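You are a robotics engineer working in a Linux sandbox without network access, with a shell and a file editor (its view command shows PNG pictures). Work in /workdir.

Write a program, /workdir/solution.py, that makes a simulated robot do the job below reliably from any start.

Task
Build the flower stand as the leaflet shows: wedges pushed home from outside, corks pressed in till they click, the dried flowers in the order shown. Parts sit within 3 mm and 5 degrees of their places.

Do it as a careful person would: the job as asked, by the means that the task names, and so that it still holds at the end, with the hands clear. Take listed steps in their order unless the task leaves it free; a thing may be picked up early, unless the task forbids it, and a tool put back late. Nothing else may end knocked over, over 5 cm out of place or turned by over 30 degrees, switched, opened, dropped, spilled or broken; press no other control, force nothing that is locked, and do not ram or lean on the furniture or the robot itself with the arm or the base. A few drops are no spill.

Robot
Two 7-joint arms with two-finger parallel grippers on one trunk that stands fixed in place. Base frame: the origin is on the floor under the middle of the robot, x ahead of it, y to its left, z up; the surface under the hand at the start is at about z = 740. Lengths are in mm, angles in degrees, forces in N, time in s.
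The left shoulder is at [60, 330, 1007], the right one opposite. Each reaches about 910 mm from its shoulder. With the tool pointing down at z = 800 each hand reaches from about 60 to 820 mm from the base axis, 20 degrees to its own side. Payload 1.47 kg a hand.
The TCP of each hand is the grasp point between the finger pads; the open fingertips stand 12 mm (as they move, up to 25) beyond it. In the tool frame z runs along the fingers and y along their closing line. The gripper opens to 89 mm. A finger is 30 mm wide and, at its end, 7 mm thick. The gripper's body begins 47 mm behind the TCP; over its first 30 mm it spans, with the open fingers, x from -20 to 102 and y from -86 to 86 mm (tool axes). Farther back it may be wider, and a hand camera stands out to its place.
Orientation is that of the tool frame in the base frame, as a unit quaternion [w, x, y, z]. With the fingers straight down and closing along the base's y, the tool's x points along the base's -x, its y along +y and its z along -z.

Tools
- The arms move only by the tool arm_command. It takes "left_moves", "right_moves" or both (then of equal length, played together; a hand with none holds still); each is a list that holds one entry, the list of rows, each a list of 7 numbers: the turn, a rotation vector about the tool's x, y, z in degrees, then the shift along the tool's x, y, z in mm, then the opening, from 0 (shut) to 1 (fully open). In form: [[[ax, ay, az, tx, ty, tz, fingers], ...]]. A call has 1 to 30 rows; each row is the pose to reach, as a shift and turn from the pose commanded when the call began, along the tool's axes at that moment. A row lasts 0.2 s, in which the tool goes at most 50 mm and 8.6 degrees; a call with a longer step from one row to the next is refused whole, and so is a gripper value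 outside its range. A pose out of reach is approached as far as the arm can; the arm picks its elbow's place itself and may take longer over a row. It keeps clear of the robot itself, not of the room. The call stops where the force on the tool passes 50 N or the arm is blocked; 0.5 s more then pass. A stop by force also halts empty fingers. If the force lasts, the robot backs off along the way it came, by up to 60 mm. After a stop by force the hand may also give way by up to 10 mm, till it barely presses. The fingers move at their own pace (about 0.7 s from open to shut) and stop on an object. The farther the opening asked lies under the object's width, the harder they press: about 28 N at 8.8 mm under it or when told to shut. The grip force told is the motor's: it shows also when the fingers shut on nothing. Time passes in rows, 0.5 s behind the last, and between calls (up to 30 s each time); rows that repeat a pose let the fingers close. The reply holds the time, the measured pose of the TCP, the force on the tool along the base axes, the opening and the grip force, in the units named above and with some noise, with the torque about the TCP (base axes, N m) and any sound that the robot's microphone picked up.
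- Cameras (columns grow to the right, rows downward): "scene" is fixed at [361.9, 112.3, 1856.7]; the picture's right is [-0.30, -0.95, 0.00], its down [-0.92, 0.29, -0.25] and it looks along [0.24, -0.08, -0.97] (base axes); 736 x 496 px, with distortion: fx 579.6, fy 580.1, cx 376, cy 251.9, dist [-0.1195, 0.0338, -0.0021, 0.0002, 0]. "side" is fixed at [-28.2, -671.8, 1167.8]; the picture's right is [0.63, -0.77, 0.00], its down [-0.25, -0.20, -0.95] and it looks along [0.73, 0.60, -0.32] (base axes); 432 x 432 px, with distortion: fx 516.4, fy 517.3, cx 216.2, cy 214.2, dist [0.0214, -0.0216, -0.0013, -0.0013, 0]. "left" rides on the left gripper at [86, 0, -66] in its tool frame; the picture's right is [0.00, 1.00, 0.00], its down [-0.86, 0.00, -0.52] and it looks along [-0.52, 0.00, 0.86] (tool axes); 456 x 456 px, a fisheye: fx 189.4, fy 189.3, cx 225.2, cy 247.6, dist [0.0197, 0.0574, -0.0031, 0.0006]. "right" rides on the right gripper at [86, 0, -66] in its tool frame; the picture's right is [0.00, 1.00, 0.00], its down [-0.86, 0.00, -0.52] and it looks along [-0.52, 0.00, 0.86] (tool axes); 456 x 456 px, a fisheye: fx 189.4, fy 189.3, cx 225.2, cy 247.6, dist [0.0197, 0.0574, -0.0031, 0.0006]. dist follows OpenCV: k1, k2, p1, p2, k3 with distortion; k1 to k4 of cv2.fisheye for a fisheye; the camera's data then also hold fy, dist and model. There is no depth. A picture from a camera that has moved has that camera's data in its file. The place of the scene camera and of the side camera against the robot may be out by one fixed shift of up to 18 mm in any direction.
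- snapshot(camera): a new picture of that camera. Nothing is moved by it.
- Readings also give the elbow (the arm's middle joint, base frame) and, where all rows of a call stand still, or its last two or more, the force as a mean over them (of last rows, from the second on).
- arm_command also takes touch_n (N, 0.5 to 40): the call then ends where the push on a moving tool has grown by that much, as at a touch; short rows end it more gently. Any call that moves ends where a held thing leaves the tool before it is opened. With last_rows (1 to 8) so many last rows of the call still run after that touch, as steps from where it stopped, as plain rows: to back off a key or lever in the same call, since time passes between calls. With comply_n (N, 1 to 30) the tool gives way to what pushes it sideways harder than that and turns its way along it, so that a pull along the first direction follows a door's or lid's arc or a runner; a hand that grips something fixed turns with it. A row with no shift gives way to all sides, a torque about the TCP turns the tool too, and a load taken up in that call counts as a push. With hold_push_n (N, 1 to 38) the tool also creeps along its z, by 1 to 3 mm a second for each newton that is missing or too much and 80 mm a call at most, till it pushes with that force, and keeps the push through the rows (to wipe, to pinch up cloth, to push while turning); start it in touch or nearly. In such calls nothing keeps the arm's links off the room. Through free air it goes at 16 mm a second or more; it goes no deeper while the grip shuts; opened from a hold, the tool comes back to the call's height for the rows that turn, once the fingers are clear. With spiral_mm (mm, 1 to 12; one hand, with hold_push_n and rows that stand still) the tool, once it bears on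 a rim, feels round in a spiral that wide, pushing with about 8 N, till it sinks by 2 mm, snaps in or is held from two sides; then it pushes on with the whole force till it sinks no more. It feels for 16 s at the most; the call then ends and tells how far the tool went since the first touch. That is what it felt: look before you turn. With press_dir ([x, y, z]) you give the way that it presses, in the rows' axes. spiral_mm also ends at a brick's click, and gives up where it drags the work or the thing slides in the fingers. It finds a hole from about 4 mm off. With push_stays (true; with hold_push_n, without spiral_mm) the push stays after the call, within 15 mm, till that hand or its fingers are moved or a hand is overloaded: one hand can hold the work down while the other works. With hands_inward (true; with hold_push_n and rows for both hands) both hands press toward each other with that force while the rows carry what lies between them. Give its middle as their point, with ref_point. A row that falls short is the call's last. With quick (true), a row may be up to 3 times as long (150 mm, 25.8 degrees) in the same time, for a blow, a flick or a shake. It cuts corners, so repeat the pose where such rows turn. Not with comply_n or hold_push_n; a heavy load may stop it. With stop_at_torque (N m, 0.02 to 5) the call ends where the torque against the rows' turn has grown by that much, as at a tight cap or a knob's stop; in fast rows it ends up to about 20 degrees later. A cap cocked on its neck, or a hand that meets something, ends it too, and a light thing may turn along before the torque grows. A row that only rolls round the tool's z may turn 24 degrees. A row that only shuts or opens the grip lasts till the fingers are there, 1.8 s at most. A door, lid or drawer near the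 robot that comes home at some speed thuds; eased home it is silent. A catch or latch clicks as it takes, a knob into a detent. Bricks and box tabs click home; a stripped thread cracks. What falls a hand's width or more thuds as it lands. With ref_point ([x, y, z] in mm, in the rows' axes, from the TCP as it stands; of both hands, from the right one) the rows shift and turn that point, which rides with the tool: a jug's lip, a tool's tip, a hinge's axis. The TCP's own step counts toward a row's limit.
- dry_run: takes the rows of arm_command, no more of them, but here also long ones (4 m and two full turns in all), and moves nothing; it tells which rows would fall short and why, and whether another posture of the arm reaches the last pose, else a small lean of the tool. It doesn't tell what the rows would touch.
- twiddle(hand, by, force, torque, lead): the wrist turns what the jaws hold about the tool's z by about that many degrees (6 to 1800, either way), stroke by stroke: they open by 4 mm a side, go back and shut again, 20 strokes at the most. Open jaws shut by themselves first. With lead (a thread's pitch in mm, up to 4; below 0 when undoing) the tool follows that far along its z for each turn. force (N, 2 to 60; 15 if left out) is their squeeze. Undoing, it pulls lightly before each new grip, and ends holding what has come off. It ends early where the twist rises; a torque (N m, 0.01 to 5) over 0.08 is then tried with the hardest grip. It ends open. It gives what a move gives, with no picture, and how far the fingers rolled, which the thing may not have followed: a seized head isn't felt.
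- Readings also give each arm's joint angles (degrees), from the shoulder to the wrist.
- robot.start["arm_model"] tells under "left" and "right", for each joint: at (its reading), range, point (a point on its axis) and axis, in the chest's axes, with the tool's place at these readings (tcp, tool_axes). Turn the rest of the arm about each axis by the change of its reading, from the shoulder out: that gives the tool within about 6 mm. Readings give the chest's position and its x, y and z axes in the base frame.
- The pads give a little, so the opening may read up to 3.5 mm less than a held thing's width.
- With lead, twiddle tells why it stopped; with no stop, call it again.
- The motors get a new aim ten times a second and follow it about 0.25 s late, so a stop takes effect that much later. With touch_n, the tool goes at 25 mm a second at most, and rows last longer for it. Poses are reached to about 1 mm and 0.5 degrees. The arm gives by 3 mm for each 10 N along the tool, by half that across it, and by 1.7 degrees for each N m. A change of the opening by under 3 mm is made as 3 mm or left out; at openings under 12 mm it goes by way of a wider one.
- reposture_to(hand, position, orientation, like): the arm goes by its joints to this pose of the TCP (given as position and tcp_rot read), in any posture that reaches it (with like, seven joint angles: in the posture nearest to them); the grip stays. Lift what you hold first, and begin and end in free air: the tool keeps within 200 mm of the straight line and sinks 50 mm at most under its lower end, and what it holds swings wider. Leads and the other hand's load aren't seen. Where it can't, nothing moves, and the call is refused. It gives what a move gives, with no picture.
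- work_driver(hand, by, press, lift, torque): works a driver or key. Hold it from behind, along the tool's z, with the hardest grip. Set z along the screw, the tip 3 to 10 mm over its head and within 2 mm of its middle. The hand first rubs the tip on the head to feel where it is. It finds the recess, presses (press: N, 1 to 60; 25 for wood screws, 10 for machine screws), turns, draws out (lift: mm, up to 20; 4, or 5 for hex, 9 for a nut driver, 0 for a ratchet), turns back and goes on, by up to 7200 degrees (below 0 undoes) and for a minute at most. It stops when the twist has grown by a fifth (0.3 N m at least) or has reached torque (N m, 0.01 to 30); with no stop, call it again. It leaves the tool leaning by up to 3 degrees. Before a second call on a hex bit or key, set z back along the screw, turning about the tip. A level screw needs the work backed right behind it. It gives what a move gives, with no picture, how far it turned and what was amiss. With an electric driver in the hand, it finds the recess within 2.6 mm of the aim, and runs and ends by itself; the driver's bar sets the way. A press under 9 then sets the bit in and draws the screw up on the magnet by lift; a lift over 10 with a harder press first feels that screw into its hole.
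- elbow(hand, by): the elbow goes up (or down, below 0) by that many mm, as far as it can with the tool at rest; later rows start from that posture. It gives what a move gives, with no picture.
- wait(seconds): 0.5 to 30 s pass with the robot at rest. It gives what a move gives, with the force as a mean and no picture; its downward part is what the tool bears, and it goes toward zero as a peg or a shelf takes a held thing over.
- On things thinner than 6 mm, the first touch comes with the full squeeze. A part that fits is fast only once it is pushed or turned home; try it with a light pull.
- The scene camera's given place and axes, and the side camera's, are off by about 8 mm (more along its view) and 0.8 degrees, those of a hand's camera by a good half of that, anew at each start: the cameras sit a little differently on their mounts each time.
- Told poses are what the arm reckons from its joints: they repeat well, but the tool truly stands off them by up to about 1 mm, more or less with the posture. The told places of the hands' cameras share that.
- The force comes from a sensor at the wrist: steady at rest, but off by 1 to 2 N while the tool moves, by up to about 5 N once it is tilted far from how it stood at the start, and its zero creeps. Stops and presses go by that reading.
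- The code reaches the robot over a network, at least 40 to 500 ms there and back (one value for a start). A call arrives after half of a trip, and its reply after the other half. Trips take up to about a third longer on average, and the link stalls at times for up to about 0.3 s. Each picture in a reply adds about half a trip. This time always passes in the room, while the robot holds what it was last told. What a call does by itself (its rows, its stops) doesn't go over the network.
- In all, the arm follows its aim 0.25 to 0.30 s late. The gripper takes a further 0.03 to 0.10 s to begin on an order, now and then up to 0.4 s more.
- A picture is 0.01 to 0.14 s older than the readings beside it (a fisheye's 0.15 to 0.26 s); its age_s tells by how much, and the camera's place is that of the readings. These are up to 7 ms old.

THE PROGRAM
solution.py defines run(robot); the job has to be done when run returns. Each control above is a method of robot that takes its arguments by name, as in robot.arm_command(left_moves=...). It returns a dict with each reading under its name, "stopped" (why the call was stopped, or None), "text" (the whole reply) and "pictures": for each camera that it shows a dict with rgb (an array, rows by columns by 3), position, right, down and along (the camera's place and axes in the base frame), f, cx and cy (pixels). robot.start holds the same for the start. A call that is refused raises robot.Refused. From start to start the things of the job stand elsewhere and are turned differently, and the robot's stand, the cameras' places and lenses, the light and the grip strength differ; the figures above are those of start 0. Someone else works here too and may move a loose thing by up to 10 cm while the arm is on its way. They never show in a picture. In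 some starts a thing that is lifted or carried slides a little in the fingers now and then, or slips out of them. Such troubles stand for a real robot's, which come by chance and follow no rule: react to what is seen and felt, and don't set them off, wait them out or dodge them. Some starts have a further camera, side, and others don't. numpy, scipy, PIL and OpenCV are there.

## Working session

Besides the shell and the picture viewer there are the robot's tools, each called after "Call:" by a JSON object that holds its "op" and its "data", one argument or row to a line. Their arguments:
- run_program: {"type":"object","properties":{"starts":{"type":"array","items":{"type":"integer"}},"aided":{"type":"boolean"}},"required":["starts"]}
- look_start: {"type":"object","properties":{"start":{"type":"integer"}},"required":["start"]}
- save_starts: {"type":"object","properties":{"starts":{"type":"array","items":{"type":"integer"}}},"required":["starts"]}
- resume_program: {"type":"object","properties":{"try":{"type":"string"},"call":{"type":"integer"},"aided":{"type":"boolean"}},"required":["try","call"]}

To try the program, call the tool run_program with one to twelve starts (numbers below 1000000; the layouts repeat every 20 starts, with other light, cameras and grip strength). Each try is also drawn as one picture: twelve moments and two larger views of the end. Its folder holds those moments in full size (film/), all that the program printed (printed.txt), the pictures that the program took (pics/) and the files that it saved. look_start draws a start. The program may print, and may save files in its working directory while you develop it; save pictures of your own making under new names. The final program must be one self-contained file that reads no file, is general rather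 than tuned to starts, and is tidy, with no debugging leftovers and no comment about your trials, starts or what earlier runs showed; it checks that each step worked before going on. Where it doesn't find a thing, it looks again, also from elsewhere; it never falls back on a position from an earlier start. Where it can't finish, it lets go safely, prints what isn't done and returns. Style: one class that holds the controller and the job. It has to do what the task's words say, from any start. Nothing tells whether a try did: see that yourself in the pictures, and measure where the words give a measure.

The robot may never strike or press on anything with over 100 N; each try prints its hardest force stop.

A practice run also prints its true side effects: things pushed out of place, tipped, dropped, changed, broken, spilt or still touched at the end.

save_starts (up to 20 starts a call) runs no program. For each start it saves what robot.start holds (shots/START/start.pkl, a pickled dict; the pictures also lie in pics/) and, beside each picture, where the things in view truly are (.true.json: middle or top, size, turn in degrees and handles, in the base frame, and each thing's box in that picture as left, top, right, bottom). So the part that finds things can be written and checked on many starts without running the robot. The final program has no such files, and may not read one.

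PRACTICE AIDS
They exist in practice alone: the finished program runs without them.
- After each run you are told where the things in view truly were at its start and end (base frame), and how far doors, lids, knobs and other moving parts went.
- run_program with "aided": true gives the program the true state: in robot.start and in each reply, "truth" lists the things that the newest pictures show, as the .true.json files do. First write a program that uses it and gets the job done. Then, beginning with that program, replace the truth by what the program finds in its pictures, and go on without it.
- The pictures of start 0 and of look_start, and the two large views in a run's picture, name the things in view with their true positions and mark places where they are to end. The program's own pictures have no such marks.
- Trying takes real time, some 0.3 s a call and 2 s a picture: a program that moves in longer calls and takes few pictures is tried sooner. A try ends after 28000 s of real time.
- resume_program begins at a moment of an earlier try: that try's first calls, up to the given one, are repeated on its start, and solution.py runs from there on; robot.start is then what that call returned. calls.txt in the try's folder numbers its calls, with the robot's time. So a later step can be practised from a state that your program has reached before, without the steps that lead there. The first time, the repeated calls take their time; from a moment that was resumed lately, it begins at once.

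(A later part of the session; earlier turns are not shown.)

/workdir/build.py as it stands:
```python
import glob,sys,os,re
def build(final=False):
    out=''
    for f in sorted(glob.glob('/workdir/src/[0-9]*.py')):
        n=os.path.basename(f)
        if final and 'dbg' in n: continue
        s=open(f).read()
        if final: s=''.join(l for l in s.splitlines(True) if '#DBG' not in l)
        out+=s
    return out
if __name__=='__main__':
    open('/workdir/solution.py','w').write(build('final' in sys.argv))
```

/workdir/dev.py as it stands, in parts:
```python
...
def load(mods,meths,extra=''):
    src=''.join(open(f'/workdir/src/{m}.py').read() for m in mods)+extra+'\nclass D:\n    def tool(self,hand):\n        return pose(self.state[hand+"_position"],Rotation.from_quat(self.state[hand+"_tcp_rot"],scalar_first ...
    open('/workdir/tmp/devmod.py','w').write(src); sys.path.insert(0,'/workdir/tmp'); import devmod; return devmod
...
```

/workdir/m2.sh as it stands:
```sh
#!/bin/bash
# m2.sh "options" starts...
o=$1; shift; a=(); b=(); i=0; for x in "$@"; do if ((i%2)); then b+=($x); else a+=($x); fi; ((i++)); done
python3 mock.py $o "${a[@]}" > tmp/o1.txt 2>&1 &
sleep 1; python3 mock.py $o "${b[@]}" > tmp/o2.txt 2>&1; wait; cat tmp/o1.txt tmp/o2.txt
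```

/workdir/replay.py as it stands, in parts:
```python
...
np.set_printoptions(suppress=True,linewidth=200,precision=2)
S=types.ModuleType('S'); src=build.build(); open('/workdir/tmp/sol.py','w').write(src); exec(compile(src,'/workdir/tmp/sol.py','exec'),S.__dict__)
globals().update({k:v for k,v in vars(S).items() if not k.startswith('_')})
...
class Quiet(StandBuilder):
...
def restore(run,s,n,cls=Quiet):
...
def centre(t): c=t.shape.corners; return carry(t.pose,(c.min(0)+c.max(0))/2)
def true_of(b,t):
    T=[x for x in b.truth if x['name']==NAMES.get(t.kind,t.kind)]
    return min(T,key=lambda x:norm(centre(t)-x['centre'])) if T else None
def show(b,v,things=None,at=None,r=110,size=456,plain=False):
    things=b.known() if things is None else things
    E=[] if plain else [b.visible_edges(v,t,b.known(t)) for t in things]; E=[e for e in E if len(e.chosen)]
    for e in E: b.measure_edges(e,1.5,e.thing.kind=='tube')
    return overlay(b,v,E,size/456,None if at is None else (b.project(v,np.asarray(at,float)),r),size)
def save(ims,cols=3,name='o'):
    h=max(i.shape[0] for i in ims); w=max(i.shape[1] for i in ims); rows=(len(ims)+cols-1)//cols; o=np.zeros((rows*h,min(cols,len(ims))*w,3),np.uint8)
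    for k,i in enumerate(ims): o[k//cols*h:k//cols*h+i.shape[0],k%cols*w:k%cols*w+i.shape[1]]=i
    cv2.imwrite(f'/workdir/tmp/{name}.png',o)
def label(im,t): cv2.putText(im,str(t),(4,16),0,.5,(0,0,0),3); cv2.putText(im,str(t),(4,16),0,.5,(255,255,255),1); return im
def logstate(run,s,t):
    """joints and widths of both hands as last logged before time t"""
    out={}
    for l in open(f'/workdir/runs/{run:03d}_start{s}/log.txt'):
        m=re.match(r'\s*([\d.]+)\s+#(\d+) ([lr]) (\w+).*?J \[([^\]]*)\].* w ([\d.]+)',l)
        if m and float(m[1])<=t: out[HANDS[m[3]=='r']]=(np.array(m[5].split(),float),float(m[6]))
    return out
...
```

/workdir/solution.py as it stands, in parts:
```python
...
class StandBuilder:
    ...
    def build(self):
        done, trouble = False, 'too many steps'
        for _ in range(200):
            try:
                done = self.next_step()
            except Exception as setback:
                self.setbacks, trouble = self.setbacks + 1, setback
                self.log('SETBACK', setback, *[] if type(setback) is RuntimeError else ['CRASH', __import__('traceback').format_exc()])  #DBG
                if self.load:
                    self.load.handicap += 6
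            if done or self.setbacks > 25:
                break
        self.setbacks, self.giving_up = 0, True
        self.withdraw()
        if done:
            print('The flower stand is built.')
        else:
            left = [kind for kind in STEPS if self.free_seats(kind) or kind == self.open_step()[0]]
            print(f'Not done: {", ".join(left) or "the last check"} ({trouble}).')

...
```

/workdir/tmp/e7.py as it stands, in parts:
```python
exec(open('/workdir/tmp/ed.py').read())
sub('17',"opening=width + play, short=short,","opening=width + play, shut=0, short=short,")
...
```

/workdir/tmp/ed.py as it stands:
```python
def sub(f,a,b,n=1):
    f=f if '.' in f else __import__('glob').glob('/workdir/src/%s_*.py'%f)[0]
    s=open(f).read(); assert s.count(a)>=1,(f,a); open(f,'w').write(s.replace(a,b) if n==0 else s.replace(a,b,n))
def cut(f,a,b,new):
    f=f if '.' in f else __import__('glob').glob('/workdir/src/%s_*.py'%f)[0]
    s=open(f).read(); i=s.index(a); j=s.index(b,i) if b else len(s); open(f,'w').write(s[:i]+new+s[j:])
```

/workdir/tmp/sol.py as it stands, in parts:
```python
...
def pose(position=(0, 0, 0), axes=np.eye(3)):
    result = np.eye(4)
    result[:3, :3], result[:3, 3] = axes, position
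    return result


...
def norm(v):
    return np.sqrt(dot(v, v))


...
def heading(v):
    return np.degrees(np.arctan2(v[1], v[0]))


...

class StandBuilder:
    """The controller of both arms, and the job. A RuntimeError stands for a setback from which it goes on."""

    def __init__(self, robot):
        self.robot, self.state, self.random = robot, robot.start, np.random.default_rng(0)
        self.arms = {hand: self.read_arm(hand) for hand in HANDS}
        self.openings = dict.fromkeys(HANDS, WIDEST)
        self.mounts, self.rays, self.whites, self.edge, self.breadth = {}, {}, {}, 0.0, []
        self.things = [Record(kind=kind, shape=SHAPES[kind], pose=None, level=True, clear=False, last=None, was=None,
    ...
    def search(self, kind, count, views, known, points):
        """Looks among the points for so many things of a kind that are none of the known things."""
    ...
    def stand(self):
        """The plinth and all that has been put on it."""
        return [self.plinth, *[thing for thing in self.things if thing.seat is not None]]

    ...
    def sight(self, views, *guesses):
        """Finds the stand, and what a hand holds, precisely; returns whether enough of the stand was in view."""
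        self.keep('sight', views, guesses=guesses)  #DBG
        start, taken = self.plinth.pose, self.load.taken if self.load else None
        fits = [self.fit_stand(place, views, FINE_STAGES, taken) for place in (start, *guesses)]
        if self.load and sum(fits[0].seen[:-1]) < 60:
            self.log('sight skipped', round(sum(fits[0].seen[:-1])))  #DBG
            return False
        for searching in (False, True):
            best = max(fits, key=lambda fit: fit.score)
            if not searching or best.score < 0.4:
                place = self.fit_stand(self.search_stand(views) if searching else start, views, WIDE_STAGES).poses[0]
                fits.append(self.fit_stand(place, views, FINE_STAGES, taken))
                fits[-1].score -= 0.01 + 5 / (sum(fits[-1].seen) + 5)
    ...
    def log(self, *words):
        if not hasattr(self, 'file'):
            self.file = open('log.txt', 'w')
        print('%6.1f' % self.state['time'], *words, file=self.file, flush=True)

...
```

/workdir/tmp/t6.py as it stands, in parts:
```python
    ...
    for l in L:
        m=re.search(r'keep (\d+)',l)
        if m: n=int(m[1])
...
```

```bash
cd /workdir; for f in runs/01[346]_start*/log.txt runs/020_start*/log.txt; do grep -B2 "wedge out" $f | grep -A1 "skipped" | tr '\n' ' ' | sed "s|^|$f |;s|$|\n|"; done | grep skipped | cut -c1-250; grep -h "wedge out" runs/01[346]_start*/log.txt runs/020_start*/log.txt | wc -l;  W=230 ./lg.py 020 167 660 800 | cut -c1-230 | head -60
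```

```text
runs/013_start107/log.txt  358.2 sight skipped 26  358.2 wedge out 6.6 rise 0.0 [0. 0.] 
runs/014_start127/log.txt  612.0 sight skipped 26  612.0 wedge out 7.4 rise 0.6 [0. 0.] 
runs/014_start128/log.txt  610.9 sight skipped 58  610.9 wedge out 7.7 rise 0.0 [0. 0.] 
runs/020_start167/log.txt  689.9 sight skipped 30  689.9 wedge out 6.9 rise 0.3 [0. 0.] 
132
660 #249 r r1 [524. -272.9 784.2] l30 w 6.4
662 #250 r r3 [524.2 -273.2 790.] l30 w 6.4
 lifted [-0.6 -0.2 0.3] [0. -0.07 -0.04] twist -0.01
664 #251 r r5 [524.2 -273.7 829.3] l30 w 6.0
669 #252 l r19 [260.7 461.9 1077.8] l0 w 59.5
673 #253 r r18 [620. -107.5 884.9] l5 w 6.0
678 #254 r r18 [640.3 23.6 868.7] l30 w 6.0
#255Lr  k38 sight skipped 10
 beside [inf inf inf 30.2 inf inf] [75, 45, 61, 32, 134, 98]
680 #256 r r4 [592.8 -12.8 959.2] l30 w 6.0
#257Lr  k39 sight skipped 35
682 #258 r r4 [640.6 22.7 867.4] l30 w 6.0
684 #259 r r5 [635.1 31. 873.8] l30 w 6.0
687 #260 r r10 t2.5 [635.2 31.3 866.5] l30 w 6.0 TOUCH8
688 #261 r r1 [634.5 30.3 868.3] l30 w 6.0
690 #262 r r6 t5 [622.3 47.6 867.7] l30 F [1.4, -1.7, 0.9] w 6.0
#263Lr  k40 sight skipped 30
 wedge out 6.9 rise 0.3 [0. 0.]
693 #264 r r7 [603.8 71.5 920.3] l30 w 16.0
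#265Lr  k41 sight 0.22 0.46 0.08 0.20 moved 11.9 plin 0.66/23 pale 0.65/24 dark 0.17/2 post 0.41/11 wedg 0.15/32
 sight plinth (521.4 145.8 751.1) y-52 t0L ERR[0.4 0.8 0.1 y-1 t0] | wedge (604.4 68.6 840.8) y-52 t0L ERR[-44.6 84.6 97.8 y164 t-90]
 check wedg 0.15/-0.64
 SETBACK the wedge is not in its seat
699 #266 r r16 [593.8 -263.8 1051.6] l13 w 16.0
703 #267 r r15 [260.2 -459.9 1081.] l0 w 16.0
704 #268 l r1 [260.5 461.6 1078.] l0 w 88.4
707 #269 l repost [479. 324.6 1078.5] l5 w 88.4
709 #270 l repost [611.9 82.8 922.] l25 w 88.4
#271Ll 714 #272 l r14 [584.3 68.3 920.8] l0 w 88.4
#273Ll 720 #274 l r24 [596.3 55.1 921.5] l25 w 88.4
#275Ll  k42 search wedge 76 76 [649.6 -15.7 743.] fill 0.89 edges 0.50 True
 inspect wedge (649.6 -15.7 743.0) y144 t90L ERR[0.6 0.3 -0.0 y0 t0]
724 #276 l r1 [596.3 55.1 921.4] l25 w 88.4
726 #277 l repost [621.1 -26. 905.8] l25 w 88.4
727 #278 l r3 [620.2 -26.3 854.8] l25 w 88.4
#279Ll 733 #280 l r23 [631.3 -15.7 902.7] l14 w 88.4
739 #281 l r23 [629.7 -15.1 902.] l0 w 88.4
#282Ll 741 #283 l r1 [629.4 -15.2 927.1] l0 w 88.4
743 #284 l repost [640.6 32.9 921.5] l25 w 88.4
745 #285 l r1 [641.6 33.3 896.5] l25 w 88.4
#286Ll  k43 tray parts tray [0.5] [1.5 0.9 -0.]
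 search wedge 64 57 [649.6 -15.7 743.] fill 0.79 edges 0.55 True
 inspect wedge (649.6 -15.7 743.0) y145 t90L ERR[0.6 0.3 -0.0 y0 t-0]
 PLAN wedge right seat 0 cost 15.5 grasp 18 [516. -142. 758.]
748 #287 r r1 [260.4 -459.9 1081.] l0 w 16.0
750 #288 r repost [425.1 -282.6 1019.3] l14 w 16.0
752 #289 r repost [513.7 -158.2 861.2] l30 w 16.0
753 #290 r r1 [514.2 -159.5 836.4] l30 w 16.0
#291Lr  k44 confirm wedge edges 0.65 fill 0.67 moved 1.0
 confirm wedge (516.0 -142.7 758.0) y83 t0L ERR[-0.0 -1.7 -0.0 y0 t0]
757 #292 r r13 t3 [516.9 -128.8 784.6] l30 w 16.0
758 #293 r r1 [516.9 -129.3 784.6] l30 w 6.4
760 #294 r r3 [516.7 -129. 788.9] l30 w 6.4
 lifted [0.3 -0.1 -0.6] [0.05 0.03 0.02] twist 0.02
762 #295 r r5 [517.2 -128.9 829.4] l30 w 6.4
768 #296 l r23 [260.1 459.4 1080.1] l0 w 88.4
773 #297 r r24 [575.6 -46.3 888.6] l7 w 6.0
779 #298 r r24 [632.5 31.2 869.3] l30 w 6.0
#299Lr  k45 slid 0.49 0.63 [1. -1.1 2.7] [0. 8. -0.]
 sight 0.63 0.59 0.25 0.25 moved 0.3 plin 0.73/19 pale 0.52/64 post 0.63/60 wedg 0.49/24
```

```bash
cd /workdir; cat > tmp/t46.py <<'E'
from replay import *
import replay
src=open('/workdir/tmp/sol.py').read().replace('sum(fits[0].seen[:-1]) < 60','sum(fits[0].seen[:-1]) < 15')
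N={}; exec(src,N)
Quiet.sight=N['StandBuilder'].sight
ims=[]
for run,s in((20,167),(14,127),(14,128),(13,107)):
    L=open(f'/workdir/runs/{run:03d}_start{s}/log.txt').read().splitlines()
    ks=[int(re.search(r'keep (\d+)',L[i-1])[1]) for i,l in enumerate(L) if 'sight skipped' in l and 'keep' in L[i-1]]
    for n in ks:
        b,v,k=restore(run,s,n)
        if b.load.thing.kind!='wedge': continue
        t=true_of(b,b.plinth); before=(centre(b.plinth)-t['centre']).round(1) if t else None, (heading(b.plinth.pose[:,0])-t['yaw']).round(1) if t else None
        try: b.sight(v,*k['more'].get('guesses',()))
        except Exception as e: b.lines.append(str(e))
        print(run,s,n,'before',before,'|',' || '.join(l[:200] for l in b.lines[-2:]))
        if s==167: ims.append(label(show(b,v[0],b.stand()),n))
save(ims)
E
./py tmp/t46.py
```

```text
20 167 38 before (array([0.5, 1.1, 0.1]), np.float64(-0.2)) | sight skipped 10
20 167 39 before (array([0.5, 1.1, 0.1]), np.float64(-0.2)) | sight 0.51 0.38 -0.48 0.07  moved 1.4 plin 0.51/14 pale 0.46/8 dark 0.27/11 post 0.00/0 post 0.00/0 wedg 0.13/3 ||   sight plinth (528.2 136.6 751.0) y-52 t0L ERR[-0.8 0.6 -0.0 y-0 t0] | wedge (584.4 -2.1 933.0) y-52 t0L ERR[-0.6 -0.1 -0.0 y0 t0]
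20 167 40 before (array([ 8.5, -7.9,  0.1]), np.float64(-1.2)) | sight 0.18 0.32 0.55 0.55 0.30 0.29 0.14 0.13 0.41 -0.27 0.04  moved 11.7 plin 0.57/27 pale 0.00/0 dark 0.00/0 post 0.02/0 post 0.00/0 wedg 0.10/2 ||   sight plinth (521.7 145.8 751.0) y-52 t0L ERR[0.7 0.8 0.0 y-1 t0] | wedge (613.9 58.4 841.2) y-52 t0L ERR[-0.1 0.4 0.2 y-0 t0]
14 127 38 before (array([ 0.1, -1.3, -0.4]), np.float64(0.5)) | sight skipped 10
14 127 39 before (array([ 0.1, -1.3, -0.4]), np.float64(0.5)) | sight 0.58 0.49 -0.20 0.11  moved 2.1 plin 0.51/15 pale 0.61/19 dark 0.42/18 post 0.20/4 post 0.00/0 wedg 0.00/0 wedg 0.19/4 ||   sight plinth (531.4 125.7 751.0) y-43 t0L ERR[-0.6 0.7 0.0 y1 t0] | wedge (608.2 -5.4 931.8) y-44 t0L ERR[0.2 0.6 -0.2 y0 t-1]
14 127 40 before (array([ 0.1, -1.3, -0.4]), np.float64(0.5)) | sight 0.57 0.58 0.32 0.22 0.18 0.15 0.13 0.13 0.42 -0.51 0.06  moved 1.4 plin 0.59/27 pale 0.16/1 dark 0.02/0 post 0.00/0 post 0.00/0 wedg 0.00/0 wedg 0.12/2 ||   sight plinth (530.8 123.9 751.0) y-43 t0L ERR[-1.2 -1.1 0.0 y1 t0] | wedge (628.1 58.6 840.8) y-44 t0L ERR[0.1 -0.4 -0.2 y0 t0]
14 128 36 before (array([ 0. , -0.4, -0.1]), np.float64(-0.2)) | sight 0.52 0.37 -0.15 0.14  moved 0.8 plin 0.56/20 pale 0.16/1 dark 0.00/0 post 0.00/0 post 0.09/0 wedg 0.00/0 wedg 0.19/8 ||   sight plinth (515.0 59.4 751.0) y-75 t0L ERR[0.0 0.4 0.0 y-0 t0] | wedge (569.8 -77.1 842.5) y-75 t0L ERR[-0.2 -0.1 -0.5 y-0 t-1]
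14 128 38 before (array([-0.1,  0.6, -0. ]), np.float64(-0.3)) | sight 0.64 0.64 0.33 0.33 0.25 0.25 0.20 0.22 0.56 -0.06 0.16  moved 1.1 plin 0.70/50 pale 0.00/0 dark 0.29/6 post 0.00/0 post 0.18/1 wedg 0.00/0 wedg 0.11/6 ||   sight plinth (513.8 59.5 751.0) y-75 t0L ERR[-1.2 0.5 -0.0 y-0 t0] | wedge (560.6 -47.0 840.1) y-75 t0L ERR[-0.4 -0.0 0.1 y-0 t0]
13 107 26 before (array([-0.6, -0.9,  0.2]), np.float64(-0.1)) | sight skipped 13
13 107 27 before (array([-0.6, -0.9,  0.2]), np.float64(-0.1)) | sight 0.57 0.47 -0.13 0.15  moved 0.9 plin 0.50/14 pale 0.62/15 dark 0.21/8 post 0.00/0 post 0.00/0 wedg 0.32/6 ||   sight plinth (545.4 115.0 751.0) y-37 t0L ERR[-0.6 0.0 0.0 y-0 t0] | wedge (630.8 -3.6 932.6) y-37 t0L ERR[-0.2 -0.6 -0.4 y-0 t-1]
13 107 28 before (array([-0.6, -0.9,  0.2]), np.float64(-0.1)) | sight 0.51 0.51 0.29 0.24 0.16 0.12 0.09 0.12 0.37 -0.18 0.05  moved 0.7 plin 0.56/24 pale 0.00/0 dark 0.00/0 post 0.01/1 post 0.00/0 wedg 0.20/4 ||   sight plinth (545.1 114.7 751.0) y-38 t0L ERR[-0.9 -0.3 0.0 y-1 t0] | wedge (646.8 59.8 841.5) y-37 t0L ERR[-0.2 -0.2 -0.5 y-0 t-1]
```

View /workdir/tmp/o.png

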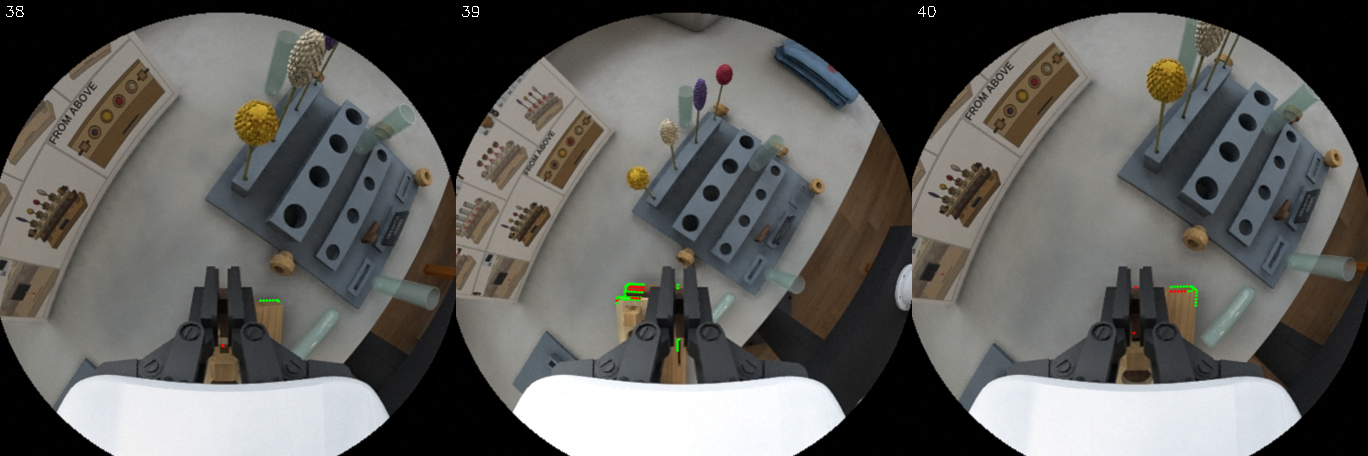

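```bash
cd /workdir; python3 - <<'E'
exec(open('/workdir/tmp/ed.py').read())
sub('52','if self.load and sum(fits[0].seen[:-1]) < 60:','if self.load and sum(fits[0].seen[:-1]) < (20 if guesses else 60):')
E
python3 build.py; grep -n "self.sight(" src/*.py | cut -c1-200; W=230 ./lg.py 020 167 140 300 q | cut -c1-230 | head -60
```

```text
src/52_track.py:235:        self.sight(views)
src/60_job.py:90:        self.sight([self.look(hand)])
src/60_job.py:97:            if 'rail' in move.thing.kind or not self.sight([self.look(hand)]):
src/60_job.py:153:        self.sight([self.look(hand)], *[moved(self.plinth.pose, -pushed * way) for pushed in range(4, 30, 4)])
src/60_job.py:188:        self.sight([self.look_from(hand, self.plinth.pose @ grip @ shift(z=-STAND_OFF))])
src/60_job.py:333:        self.sight(views)
145 lifted [0. -0.1 -0.5] [0. 0. 0.02] twist 0.00
152 SETBACK the post slipped out of the fingers
173 k9 tray rail tray [0.54] [-0. 0.2 -0.]
 search post 366 195 [740.7 267.9 752.7] fill 0.96 edges 0.66 False
 inspect post (740.7 267.9 752.7) y175 t94 ERR[0.7 0.9 -0.3 y0 t0]
 PLAN post left seat None cost 27.3 grasp 44 [741. 268. 753.] park [673. 245. 748.]
188 k10 confirm post edges 0.79 fill 0.86 moved 1.2
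 confirm post (739.7 267.7 753.4) y-6 t94 ERR[-0.3 0.7 0.4 y0 t0]
195 lifted [0.2 -0.2 -0.1] [0.03 0.04 -0.01] twist 0.00
224 k11 search post 173 156 [679.1 191.2 747.9] fill 0.97 edges 0.67 True
 inspect post (679.1 191.2 747.9) y-67 t90L ERR[0.1 1.2 -0.1 y0 t-0]
 PLAN post left seat None cost 22.3 grasp 35 [679. 191. 748.] park [678. 17. 740.]
240 k12 confirm post edges 0.77 fill 0.86 moved 0.8
 confirm post (679.8 190.8 748.0) y113 t90L ERR[0.8 0.8 -0.0 y0 t-0]
248 SETBACK the fingers did not get the post
266 k13 search post 233 214 [739.2 146.8 748.] fill 0.98 edges 0.69 True
 inspect post (739.2 146.8 748.0) y30 t90L ERR[0.2 0.8 -0.0 y0 t0]
286 k14 search post 523 188 [739.1 146.9 748.] fill 0.96 edges 0.67 True
 inspect post (739.1 146.9 748.0) y-29 t90L ERR[0.1 0.9 0.0 y0 t-0]
 PLAN post left seat None cost 23.9 grasp 40 [739. 147. 748.] park [716. 56. 748.]
```

```bash
cd /workdir; W=230 ./lg.py 020 164 700 760 T | cut -c1-230 | head -30; echo; W=230 ./lg.py 020 166 300 380 q | cut -c1-230 | head -40; grep -h "lifted" runs/020_start*/log.txt | awk '{print}' | python3 -c "
import sys,re,numpy as np
A=np.array([[float(x) for x in re.findall(r'-?\d+\.?\d*',l.split('lifted')[1])] for l in sys.stdin])
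print(len(A)); print('dFz',np.percentile(-A[:,2],[0,1,50,99,100])); print('dT',np.percentile(np.linalg.norm(A[:,3:6],axis=1),[50,90,99,100])); print('tw',np.percentile(abs(A[:,6]),[50,90,99,100]))"
```

```text
701 #290 r r4 hold_push_n=38 [552.4 93.5 890.1] l11 F [1.6, -3.1, 36.4] T [-0.33, -0.22, 0.02] w 0.0 snap
704 #291 r r7 [544.8 91. 908.1] l12 T [0.04, 0.02, 0.01] w 0.0
 pressed 38 True
 PLAN cork right seat 3 cost 1.2 grasp 4 [524. -305. 750.]
710 #292 r r17 [522.5 -290.5 836.5] l15 T [0.02, 0.0, 0.03] w 38.0
#293Lr  k59 confirm cork edges 0.71 fill 0.84 moved 0.5
 confirm cork (523.5 -304.5 750.5) y96 t0L
714 #294 r r12 t3 [523.8 -305.9 779.5] l15 T [0.03, 0.04, 0.02] w 38.0
716 #295 r r1 [523.7 -305.7 779.6] l15 T [0.05, 0.04, 0.02] w 0.0
718 #296 r r7 [522.4 -290.4 837.3] l15 T [0.07, 0.04, 0.01] w 38.0
 SETBACK the fingers did not get the cork
720 #297 r r1 [522.4 -290.3 837.4] l15 T [0.05, 0.02, 0.01] w 88.4
722 #298 r repost [519.6 -263.6 841.2] l11 T [0.05, 0.02, 0.03] w 88.4
723 #299 r repost [518.2 -306.7 858.6] l25 T [0.01, 0.06, 0.02] w 88.4
725 #300 r r3 [519.2 -305.7 808.6] l25 T [0.0, 0.07, 0.01] w 88.4
#301Lr 726 #302 r r1 [518.1 -305.8 833.8] l25 T [0.04, 0.04, 0.03] w 88.4
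729 #303 r repost [513.1 -286.9 830.6] l0 T [0.02, 0.03, 0.02] w 88.4
730 #304 r r1 [514.2 -287.9 805.9] l0 T [0.07, 0.02, 0.02] w 88.4
#305Lr 736 #306 r r23 [512.2 -292.4 826.7] l13 T [0.02, 0.04, 0.02] w 88.4
741 #307 r r23 [522.6 -299.6 808.7] l25 T [0.06, -0.01, 0.03] w 88.4
#308Lr  k60 tray parts tray [0.6] [0.5 0.5 0.]
 search cork 335 301 [473.4 -328.1 750.5] fill 0.96 edges 0.58 True
 inspect cork (473.4 -328.1 750.5) y-114 t0L
 PLAN cork right seat 3 cost 1.6 grasp 0 [473. -328. 751.]
750 #309 r r14 [474. -328.5 837.3] l0 T [0.01, 0.04, 0.02] w 37.6
#310Lr  k61 confirm cork edges 0.64 fill 0.83 moved 0.5
 confirm cork (473.8 -328.4 750.6) y-140 t0L
754 #311 r r13 t3 [473.2 -328.2 775.7] l0 T [0.0, 0.05, 0.03] w 37.6
755 #312 r r1 [473.5 -328.1 776.1] l0 T [0.06, 0.02, 0.02] w 28.4
757 #313 r r3 [473.5 -327.8 780.9] l0 T [0.06, 0.04, 0.03] w 28.4

310 pinched 30.0
 k26 sight 0.64 0.62 0.30 0.35 moved 2.2 plin 0.52/69 pale 0.77/215 dark 0.39/50 post 0.60/36 post 0.49/62 wedg 0.53/69
 sight plinth (528.3 15.4 751.1) y-65 t0L ERR[-0.7 -0.6 0.1 y0 t0] | wedge (498.6 120.6 840.4) y115 t0 ERR[-0.4 -0.4 0.4 y-0 t0]
 check wedg 0.53/0.30
 way out wedge 2425 [inf inf 14.8 14.8 14.8 14.8 14.8 14.8 14.8 14.8 14.8 14.8 14.8] ['lavender', 'globe amaranth']
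 way out globe amaranth 150 [1.9] []
 PLAN globe amaranth right seat None cost 24.8 grasp 3 [702. -352. 879.] park [728. 101. 741.]
329 k27 confirm globe amaranth edges 0.33 fill 0.85 moved 0.6
 confirm globe amaranth (699.5 -353.0 820.1) y-136 t1 ERR[-1.5 -1.0 0.1 y0 t-0]
 SETBACK the globe amaranth is not where it was
348 k28 tray parts tray [0.63] [0.2 1.1 -0.]
 laid out globe amaranth fill 0.91 edges 0.55
 inspect globe amaranth (701.0 -352.1 819.7) y-0 t2 ERR[-0.0 -0.1 -0.3 y0 t1]
 way out wedge 2469 [inf inf 18.4 15.3 15.6 15.3 17.6 15.3 16.6 15.5 16.8 18.7 18.] ['lavender', 'globe amaranth', 'bunny tail']
 way out bunny tail 152 [3.3] []
 PLAN bunny tail left seat None cost 28.8 grasp 10 [702. -240. 886.] park [425. 146. 741.]
378 k29 confirm bunny tail edges 0.59 fill 0.53 moved 0.4
 confirm bunny tail (701.1 -240.7 825.6) y171 t2 ERR[-0.9 -0.7 -0.4 y0 t1]
264
dFz [-0.4 -0.4  0.2  0.8  1. ]
dT [0.03534826 0.0728011  0.10816654 0.11789826]
tw [0.01   0.02   0.0537 0.11  ]
```

```bash
cd /workdir; python3 - <<'E'
exec(open('/workdir/tmp/ed.py').read())
sub('60','for _ in range(200):','for _ in range(150):')
E
python3 build.py; (./m2.sh "" 3 8) 2>&1 | cut -c1-400; rm -rf src_bak12; cp -r src src_bak12; python3 build.py final; python3 tmp/lint.py; cat tmp/lint.py | head -20; python3 -m py_compile solution.py; grep -n -i "dbg\|self.log\|self.keep\|self.report\|open(\|truth\|pickle\|after_call" solution.py; grep -c "^class " solution.py; awk 'length>120' solution.py | wc -l; grep -n "#" solution.py | grep -v "\-\-\-\-" | cut -c1-200
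```

```text
The flower stand is built.
== 3: sim 1222s cpu 174 real 223 calls 498 missing [] out [0.0, -0.2] parks 2
    377 HIT gripper/table [ 443. -269.  764.]
    378.6 the fingers did not get the wedge
The flower stand is built.
== 8: sim 1329s cpu 194 real 248 calls 539 missing [] out [-0.1, -0.2] parks 2
    1194 HIT load/plinth [519.  50. 792.] | 1194 dropped sign 12
    1119.5 the sign is not where it was | 1194.9 the sign is not in its seat
once: ['run', '__init__']
2319 lines
import sys,ast,re,collections; sys.path.insert(0,'/workdir')
import build
s=build.build(True); L=s.split('\n')
for i,l in enumerate(L):
    if len(l)>120: print('long',i+1,len(l),l)
    if l!=l.rstrip(): print('trail',i+1)
for m in re.finditer(r'\n\n\n+(    [^\n]*)',s): print('blank',m[1])
for m in re.finditer(r'[^\n]\n(    (def |@|# ---)[^\n]*)',s):
    if not s[:m.start()+1].endswith('@staticmethod'): print('noblank',m[1])
t=ast.parse(s); words=collections.Counter(re.findall(r'[A-Za-z_]\w*',s))
print('once:',[w for n in ast.walk(t) for w in ([n.name] if isinstance(n,ast.FunctionDef) else [n.id] if isinstance(n,ast.Name) and isinstance(n.ctx,ast.Store) else [n.attr] if isinstance(n,ast.Attribute) and isinstance(n.ctx,ast.Store) else []) if words[w]==1])
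for f in ast.walk(t):
    if isinstance(f,ast.FunctionDef):
        st={n.id for n in ast.walk(f) if isinstance(n,ast.Name) and isinstance(n.ctx,ast.Store)}|{a.arg for a in f.args.args}
        ld={n.id for n in ast.walk(f) if isinstance(n,ast.Name) and isinstance(n.ctx,ast.Load)}
        u=st-ld-{'_'}
        if u: print('unused',f.name,u)
        top={n.name for n in t.body if isinstance(n,ast.FunctionDef)}
        if st&top: print('shadow',f.name,st&top)
print(len(L),'lines')
1
0
326:# Poses that are easily taken for each other, and where things lie against others in the kit as it is laid out.
362:# The stages of a fit: how many pixels far it looks for an edge, and whether by colour or else by shade.
grep: warning: stray \ before -
grep: warning: stray \ before -
grep: warning: stray \ before -
```

```bash
cd /workdir; W=230 ./lg.py m 8 1110 1260 q | cut -c1-230 | head -50; grep -h "lowered sign" runs/01[346]_start*/log.txt runs/020_start*/log.txt | awk '{print $5}' | sort -n | tr '\n' ' '
```

```text
1120 k83 confirm sign edges 0.31 fill 0.89 moved 2.5
 confirm sign (497.7 -219.7 763.3) y-90 t0L ERR[-2.3 0.3 0.3 y-0 t0]
 SETBACK the sign is not where it was
1144 k84 tray parts tray [0.35] [1.1 0.1 0.]
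 inspect sign (500.0 -220.1 763.4) y-90 t0L ERR[0.0 -0.1 0.4 y0 t0]
 PLAN sign left seat 0 cost 4.5 grasp 6 [500. -220. 763.]
1164 k85 confirm sign edges 0.28 fill 0.90 moved 0.8
 confirm sign (500.6 -219.6 763.4) y-90 t0L ERR[0.6 0.4 0.4 y0 t0]
1171 lifted [0 0 0] [0 0 0] twist 0.00
1181 k86 slid 0.61 0.76 [-2.4 -1.7 1.4] [-3.9 0.1 -0.]
 sight 0.73 0.72 0.39 0.36 moved 2.6 plin 0.85/185 pale 0.69/51 dark 0.62/107 post 0.59/50 post 0.59/51 tube 0.64/19 tube 0.50/16 tube 0.48/14 tube 0.61/19 sign 0.61/52
 sight plinth (546.3 76.1 752.7) y-46 t0L ERR[-1.6 -1.0 1.7 y0 t0] | sign (520.9 48.7 786.5) y-46 t0L ERR[0.4 0.4 0.4 y-0 t0]
1187 lowered sign left 11.5 [0. 0. 0.]
1188 k87 slid 0.61 0.75 [-2.5 -1.9 1.4] [-4.4 0.1 -0.]
 sight 0.73 0.72 0.38 0.35 SLID moved 0.1 plin 0.85/184 pale 0.70/52 dark 0.62/104 post 0.58/49 post 0.58/52 tube 0.62/18 tube 0.46/13 tube 0.50/17 tube 0.65/21 sign 0.75/52
 sight plinth (546.3 76.1 752.7) y-46 t0L ERR[-1.6 -1.0 1.7 y0 t0] | sign (517.3 48.1 789.3) y-46 t4L ERR[-1.4 -0.8 1.7 y-0 t4]
1193 lowered sign left 2.9 [0. 0. 0.]
 MOCK HIT load/plinth [519. 50. 792.]
 MOCK dropped sign 12
1195 k88 sight 0.69 0.67 0.40 0.38 moved 0.4 plin 0.76/202 pale 0.65/86 dark 0.66/173 post 0.58/53 post 0.58/63 bill 0.32/8 glob 0.31/8 tube 0.59/23 tube 0.71/60 tube 0.68/61 tube 0.63/22 cork 0.63/22 cork 0.64/21 cork 0.37/5 wedg
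 sight plinth (546.0 76.0 752.5) y-46 t0L ERR[-1.9 -1.1 1.5 y-0 t-0] | sign (518.8 49.6 768.6) y-46 t0L ERR[-5.0 42.2 13.6 y-0 t0]
 check sign 0.08/-0.88
 SETBACK the sign is not in its seat
1216 k89 search sign 70 67 [524.1 6.9 755.] fill 0.93 edges 0.72 True
 inspect sign (524.1 6.9 755.0) y134 t0L ERR[0.4 -0.6 0.0 y0 t0]
 PLAN sign left seat 0 cost 22.3 grasp 12 [524. 7. 755.]
1232 k90 confirm sign edges 0.78 fill 0.72 moved 0.8
 confirm sign (523.4 6.5 755.1) y-46 t0L ERR[-0.3 -1.0 0.1 y-0 t0]
1239 lifted [0 0 0] [0 0 0] twist 0.00
1243 k91 slid 0.68 0.77 [-0.2 -0.2 0.4] [-1.2 -0. 0.]
 sight 0.72 0.70 0.43 0.43 moved 1.1 plin 0.79/57 pale 0.80/211 dark 0.69/149 post 0.60/86 post 0.55/76 lave 0.59/32 bill 0.49/48 glob 0.52/47 bunn 0.19/30 tube 0.52/18 tube 0.54/16 tube 0.56/14 tube 0.51/23 cork 0.78/61 cork 0.76
 sight plinth (546.9 75.5 752.8) y-46 t0L ERR[-1.0 -1.6 1.8 y-0 t0] | sign (518.2 48.9 787.5) y-46 t0L ERR[-1.2 -1.3 0.1 y0 t0]
1249 lowered sign left 1.4 [0. 0. 0.]
1251 k92 sight 0.74 0.73 0.40 0.39 moved 0.2 plin 0.83/149 pale 0.78/219 dark 0.74/200 post 0.60/81 post 0.59/79 lave 0.62/42 bill 0.44/46 glob 0.46/47 bunn 0.53/41 tube 0.60/30 tube 0.59/28 tube 0.53/30 tube 0.64/28 cork 0.77/44 
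 sight plinth (546.9 75.5 752.6) y-46 t0L ERR[-1.0 -1.6 1.6 y0 t0] | sign (519.7 49.1 768.6) y-46 t0L ERR[-0.9 -1.5 1.6 y0 t0]
 check sign 0.77/0.43
0.8 2.2 2.3 2.4 2.5 2.6 2.6 2.7 2.8 2.8 2.9 2.9 3.1 3.1 3.1 3.1 3.2 3.2 3.2 3.4 3.5 3.7 3.7 4.1 4.6 5.2 5.3 5.4 5.4 5.4 5.6 5.9 5.9 6.0 6.0 6.0 6.5 6.8 6.9 7.3 7.4 7.5 7.5 7.8 8.3 9.5 10.2 12.0 12.1 12.3 12.3 12.4 12.4 12.4 12.5 12.5 12.6 12.6 12.6 12.6 12.8 12.8 13.0 13.3 13.3 13.3 13.4 13.6 13.9 13.9 13.9 14.0 14.1 14.2 15.8 16.9 
```

```bash
cd /workdir; python3 build.py final; cp solution.py tmp/final_a.py; md5sum solution.py; tail -12 solution.py
```

```text
43bb123ff0035cf8c1478fd22205569a  solution.py
                break
        self.setbacks, self.giving_up = 0, True
        self.withdraw()
        if done:
            print('The flower stand is built.')
        else:
            left = [kind for kind in STEPS if self.free_seats(kind) or kind == self.open_step()[0]]
            print(f'Not done: {", ".join(left) or "the last check"} ({trouble}).')


def run(robot):
    StandBuilder(robot).build()
```

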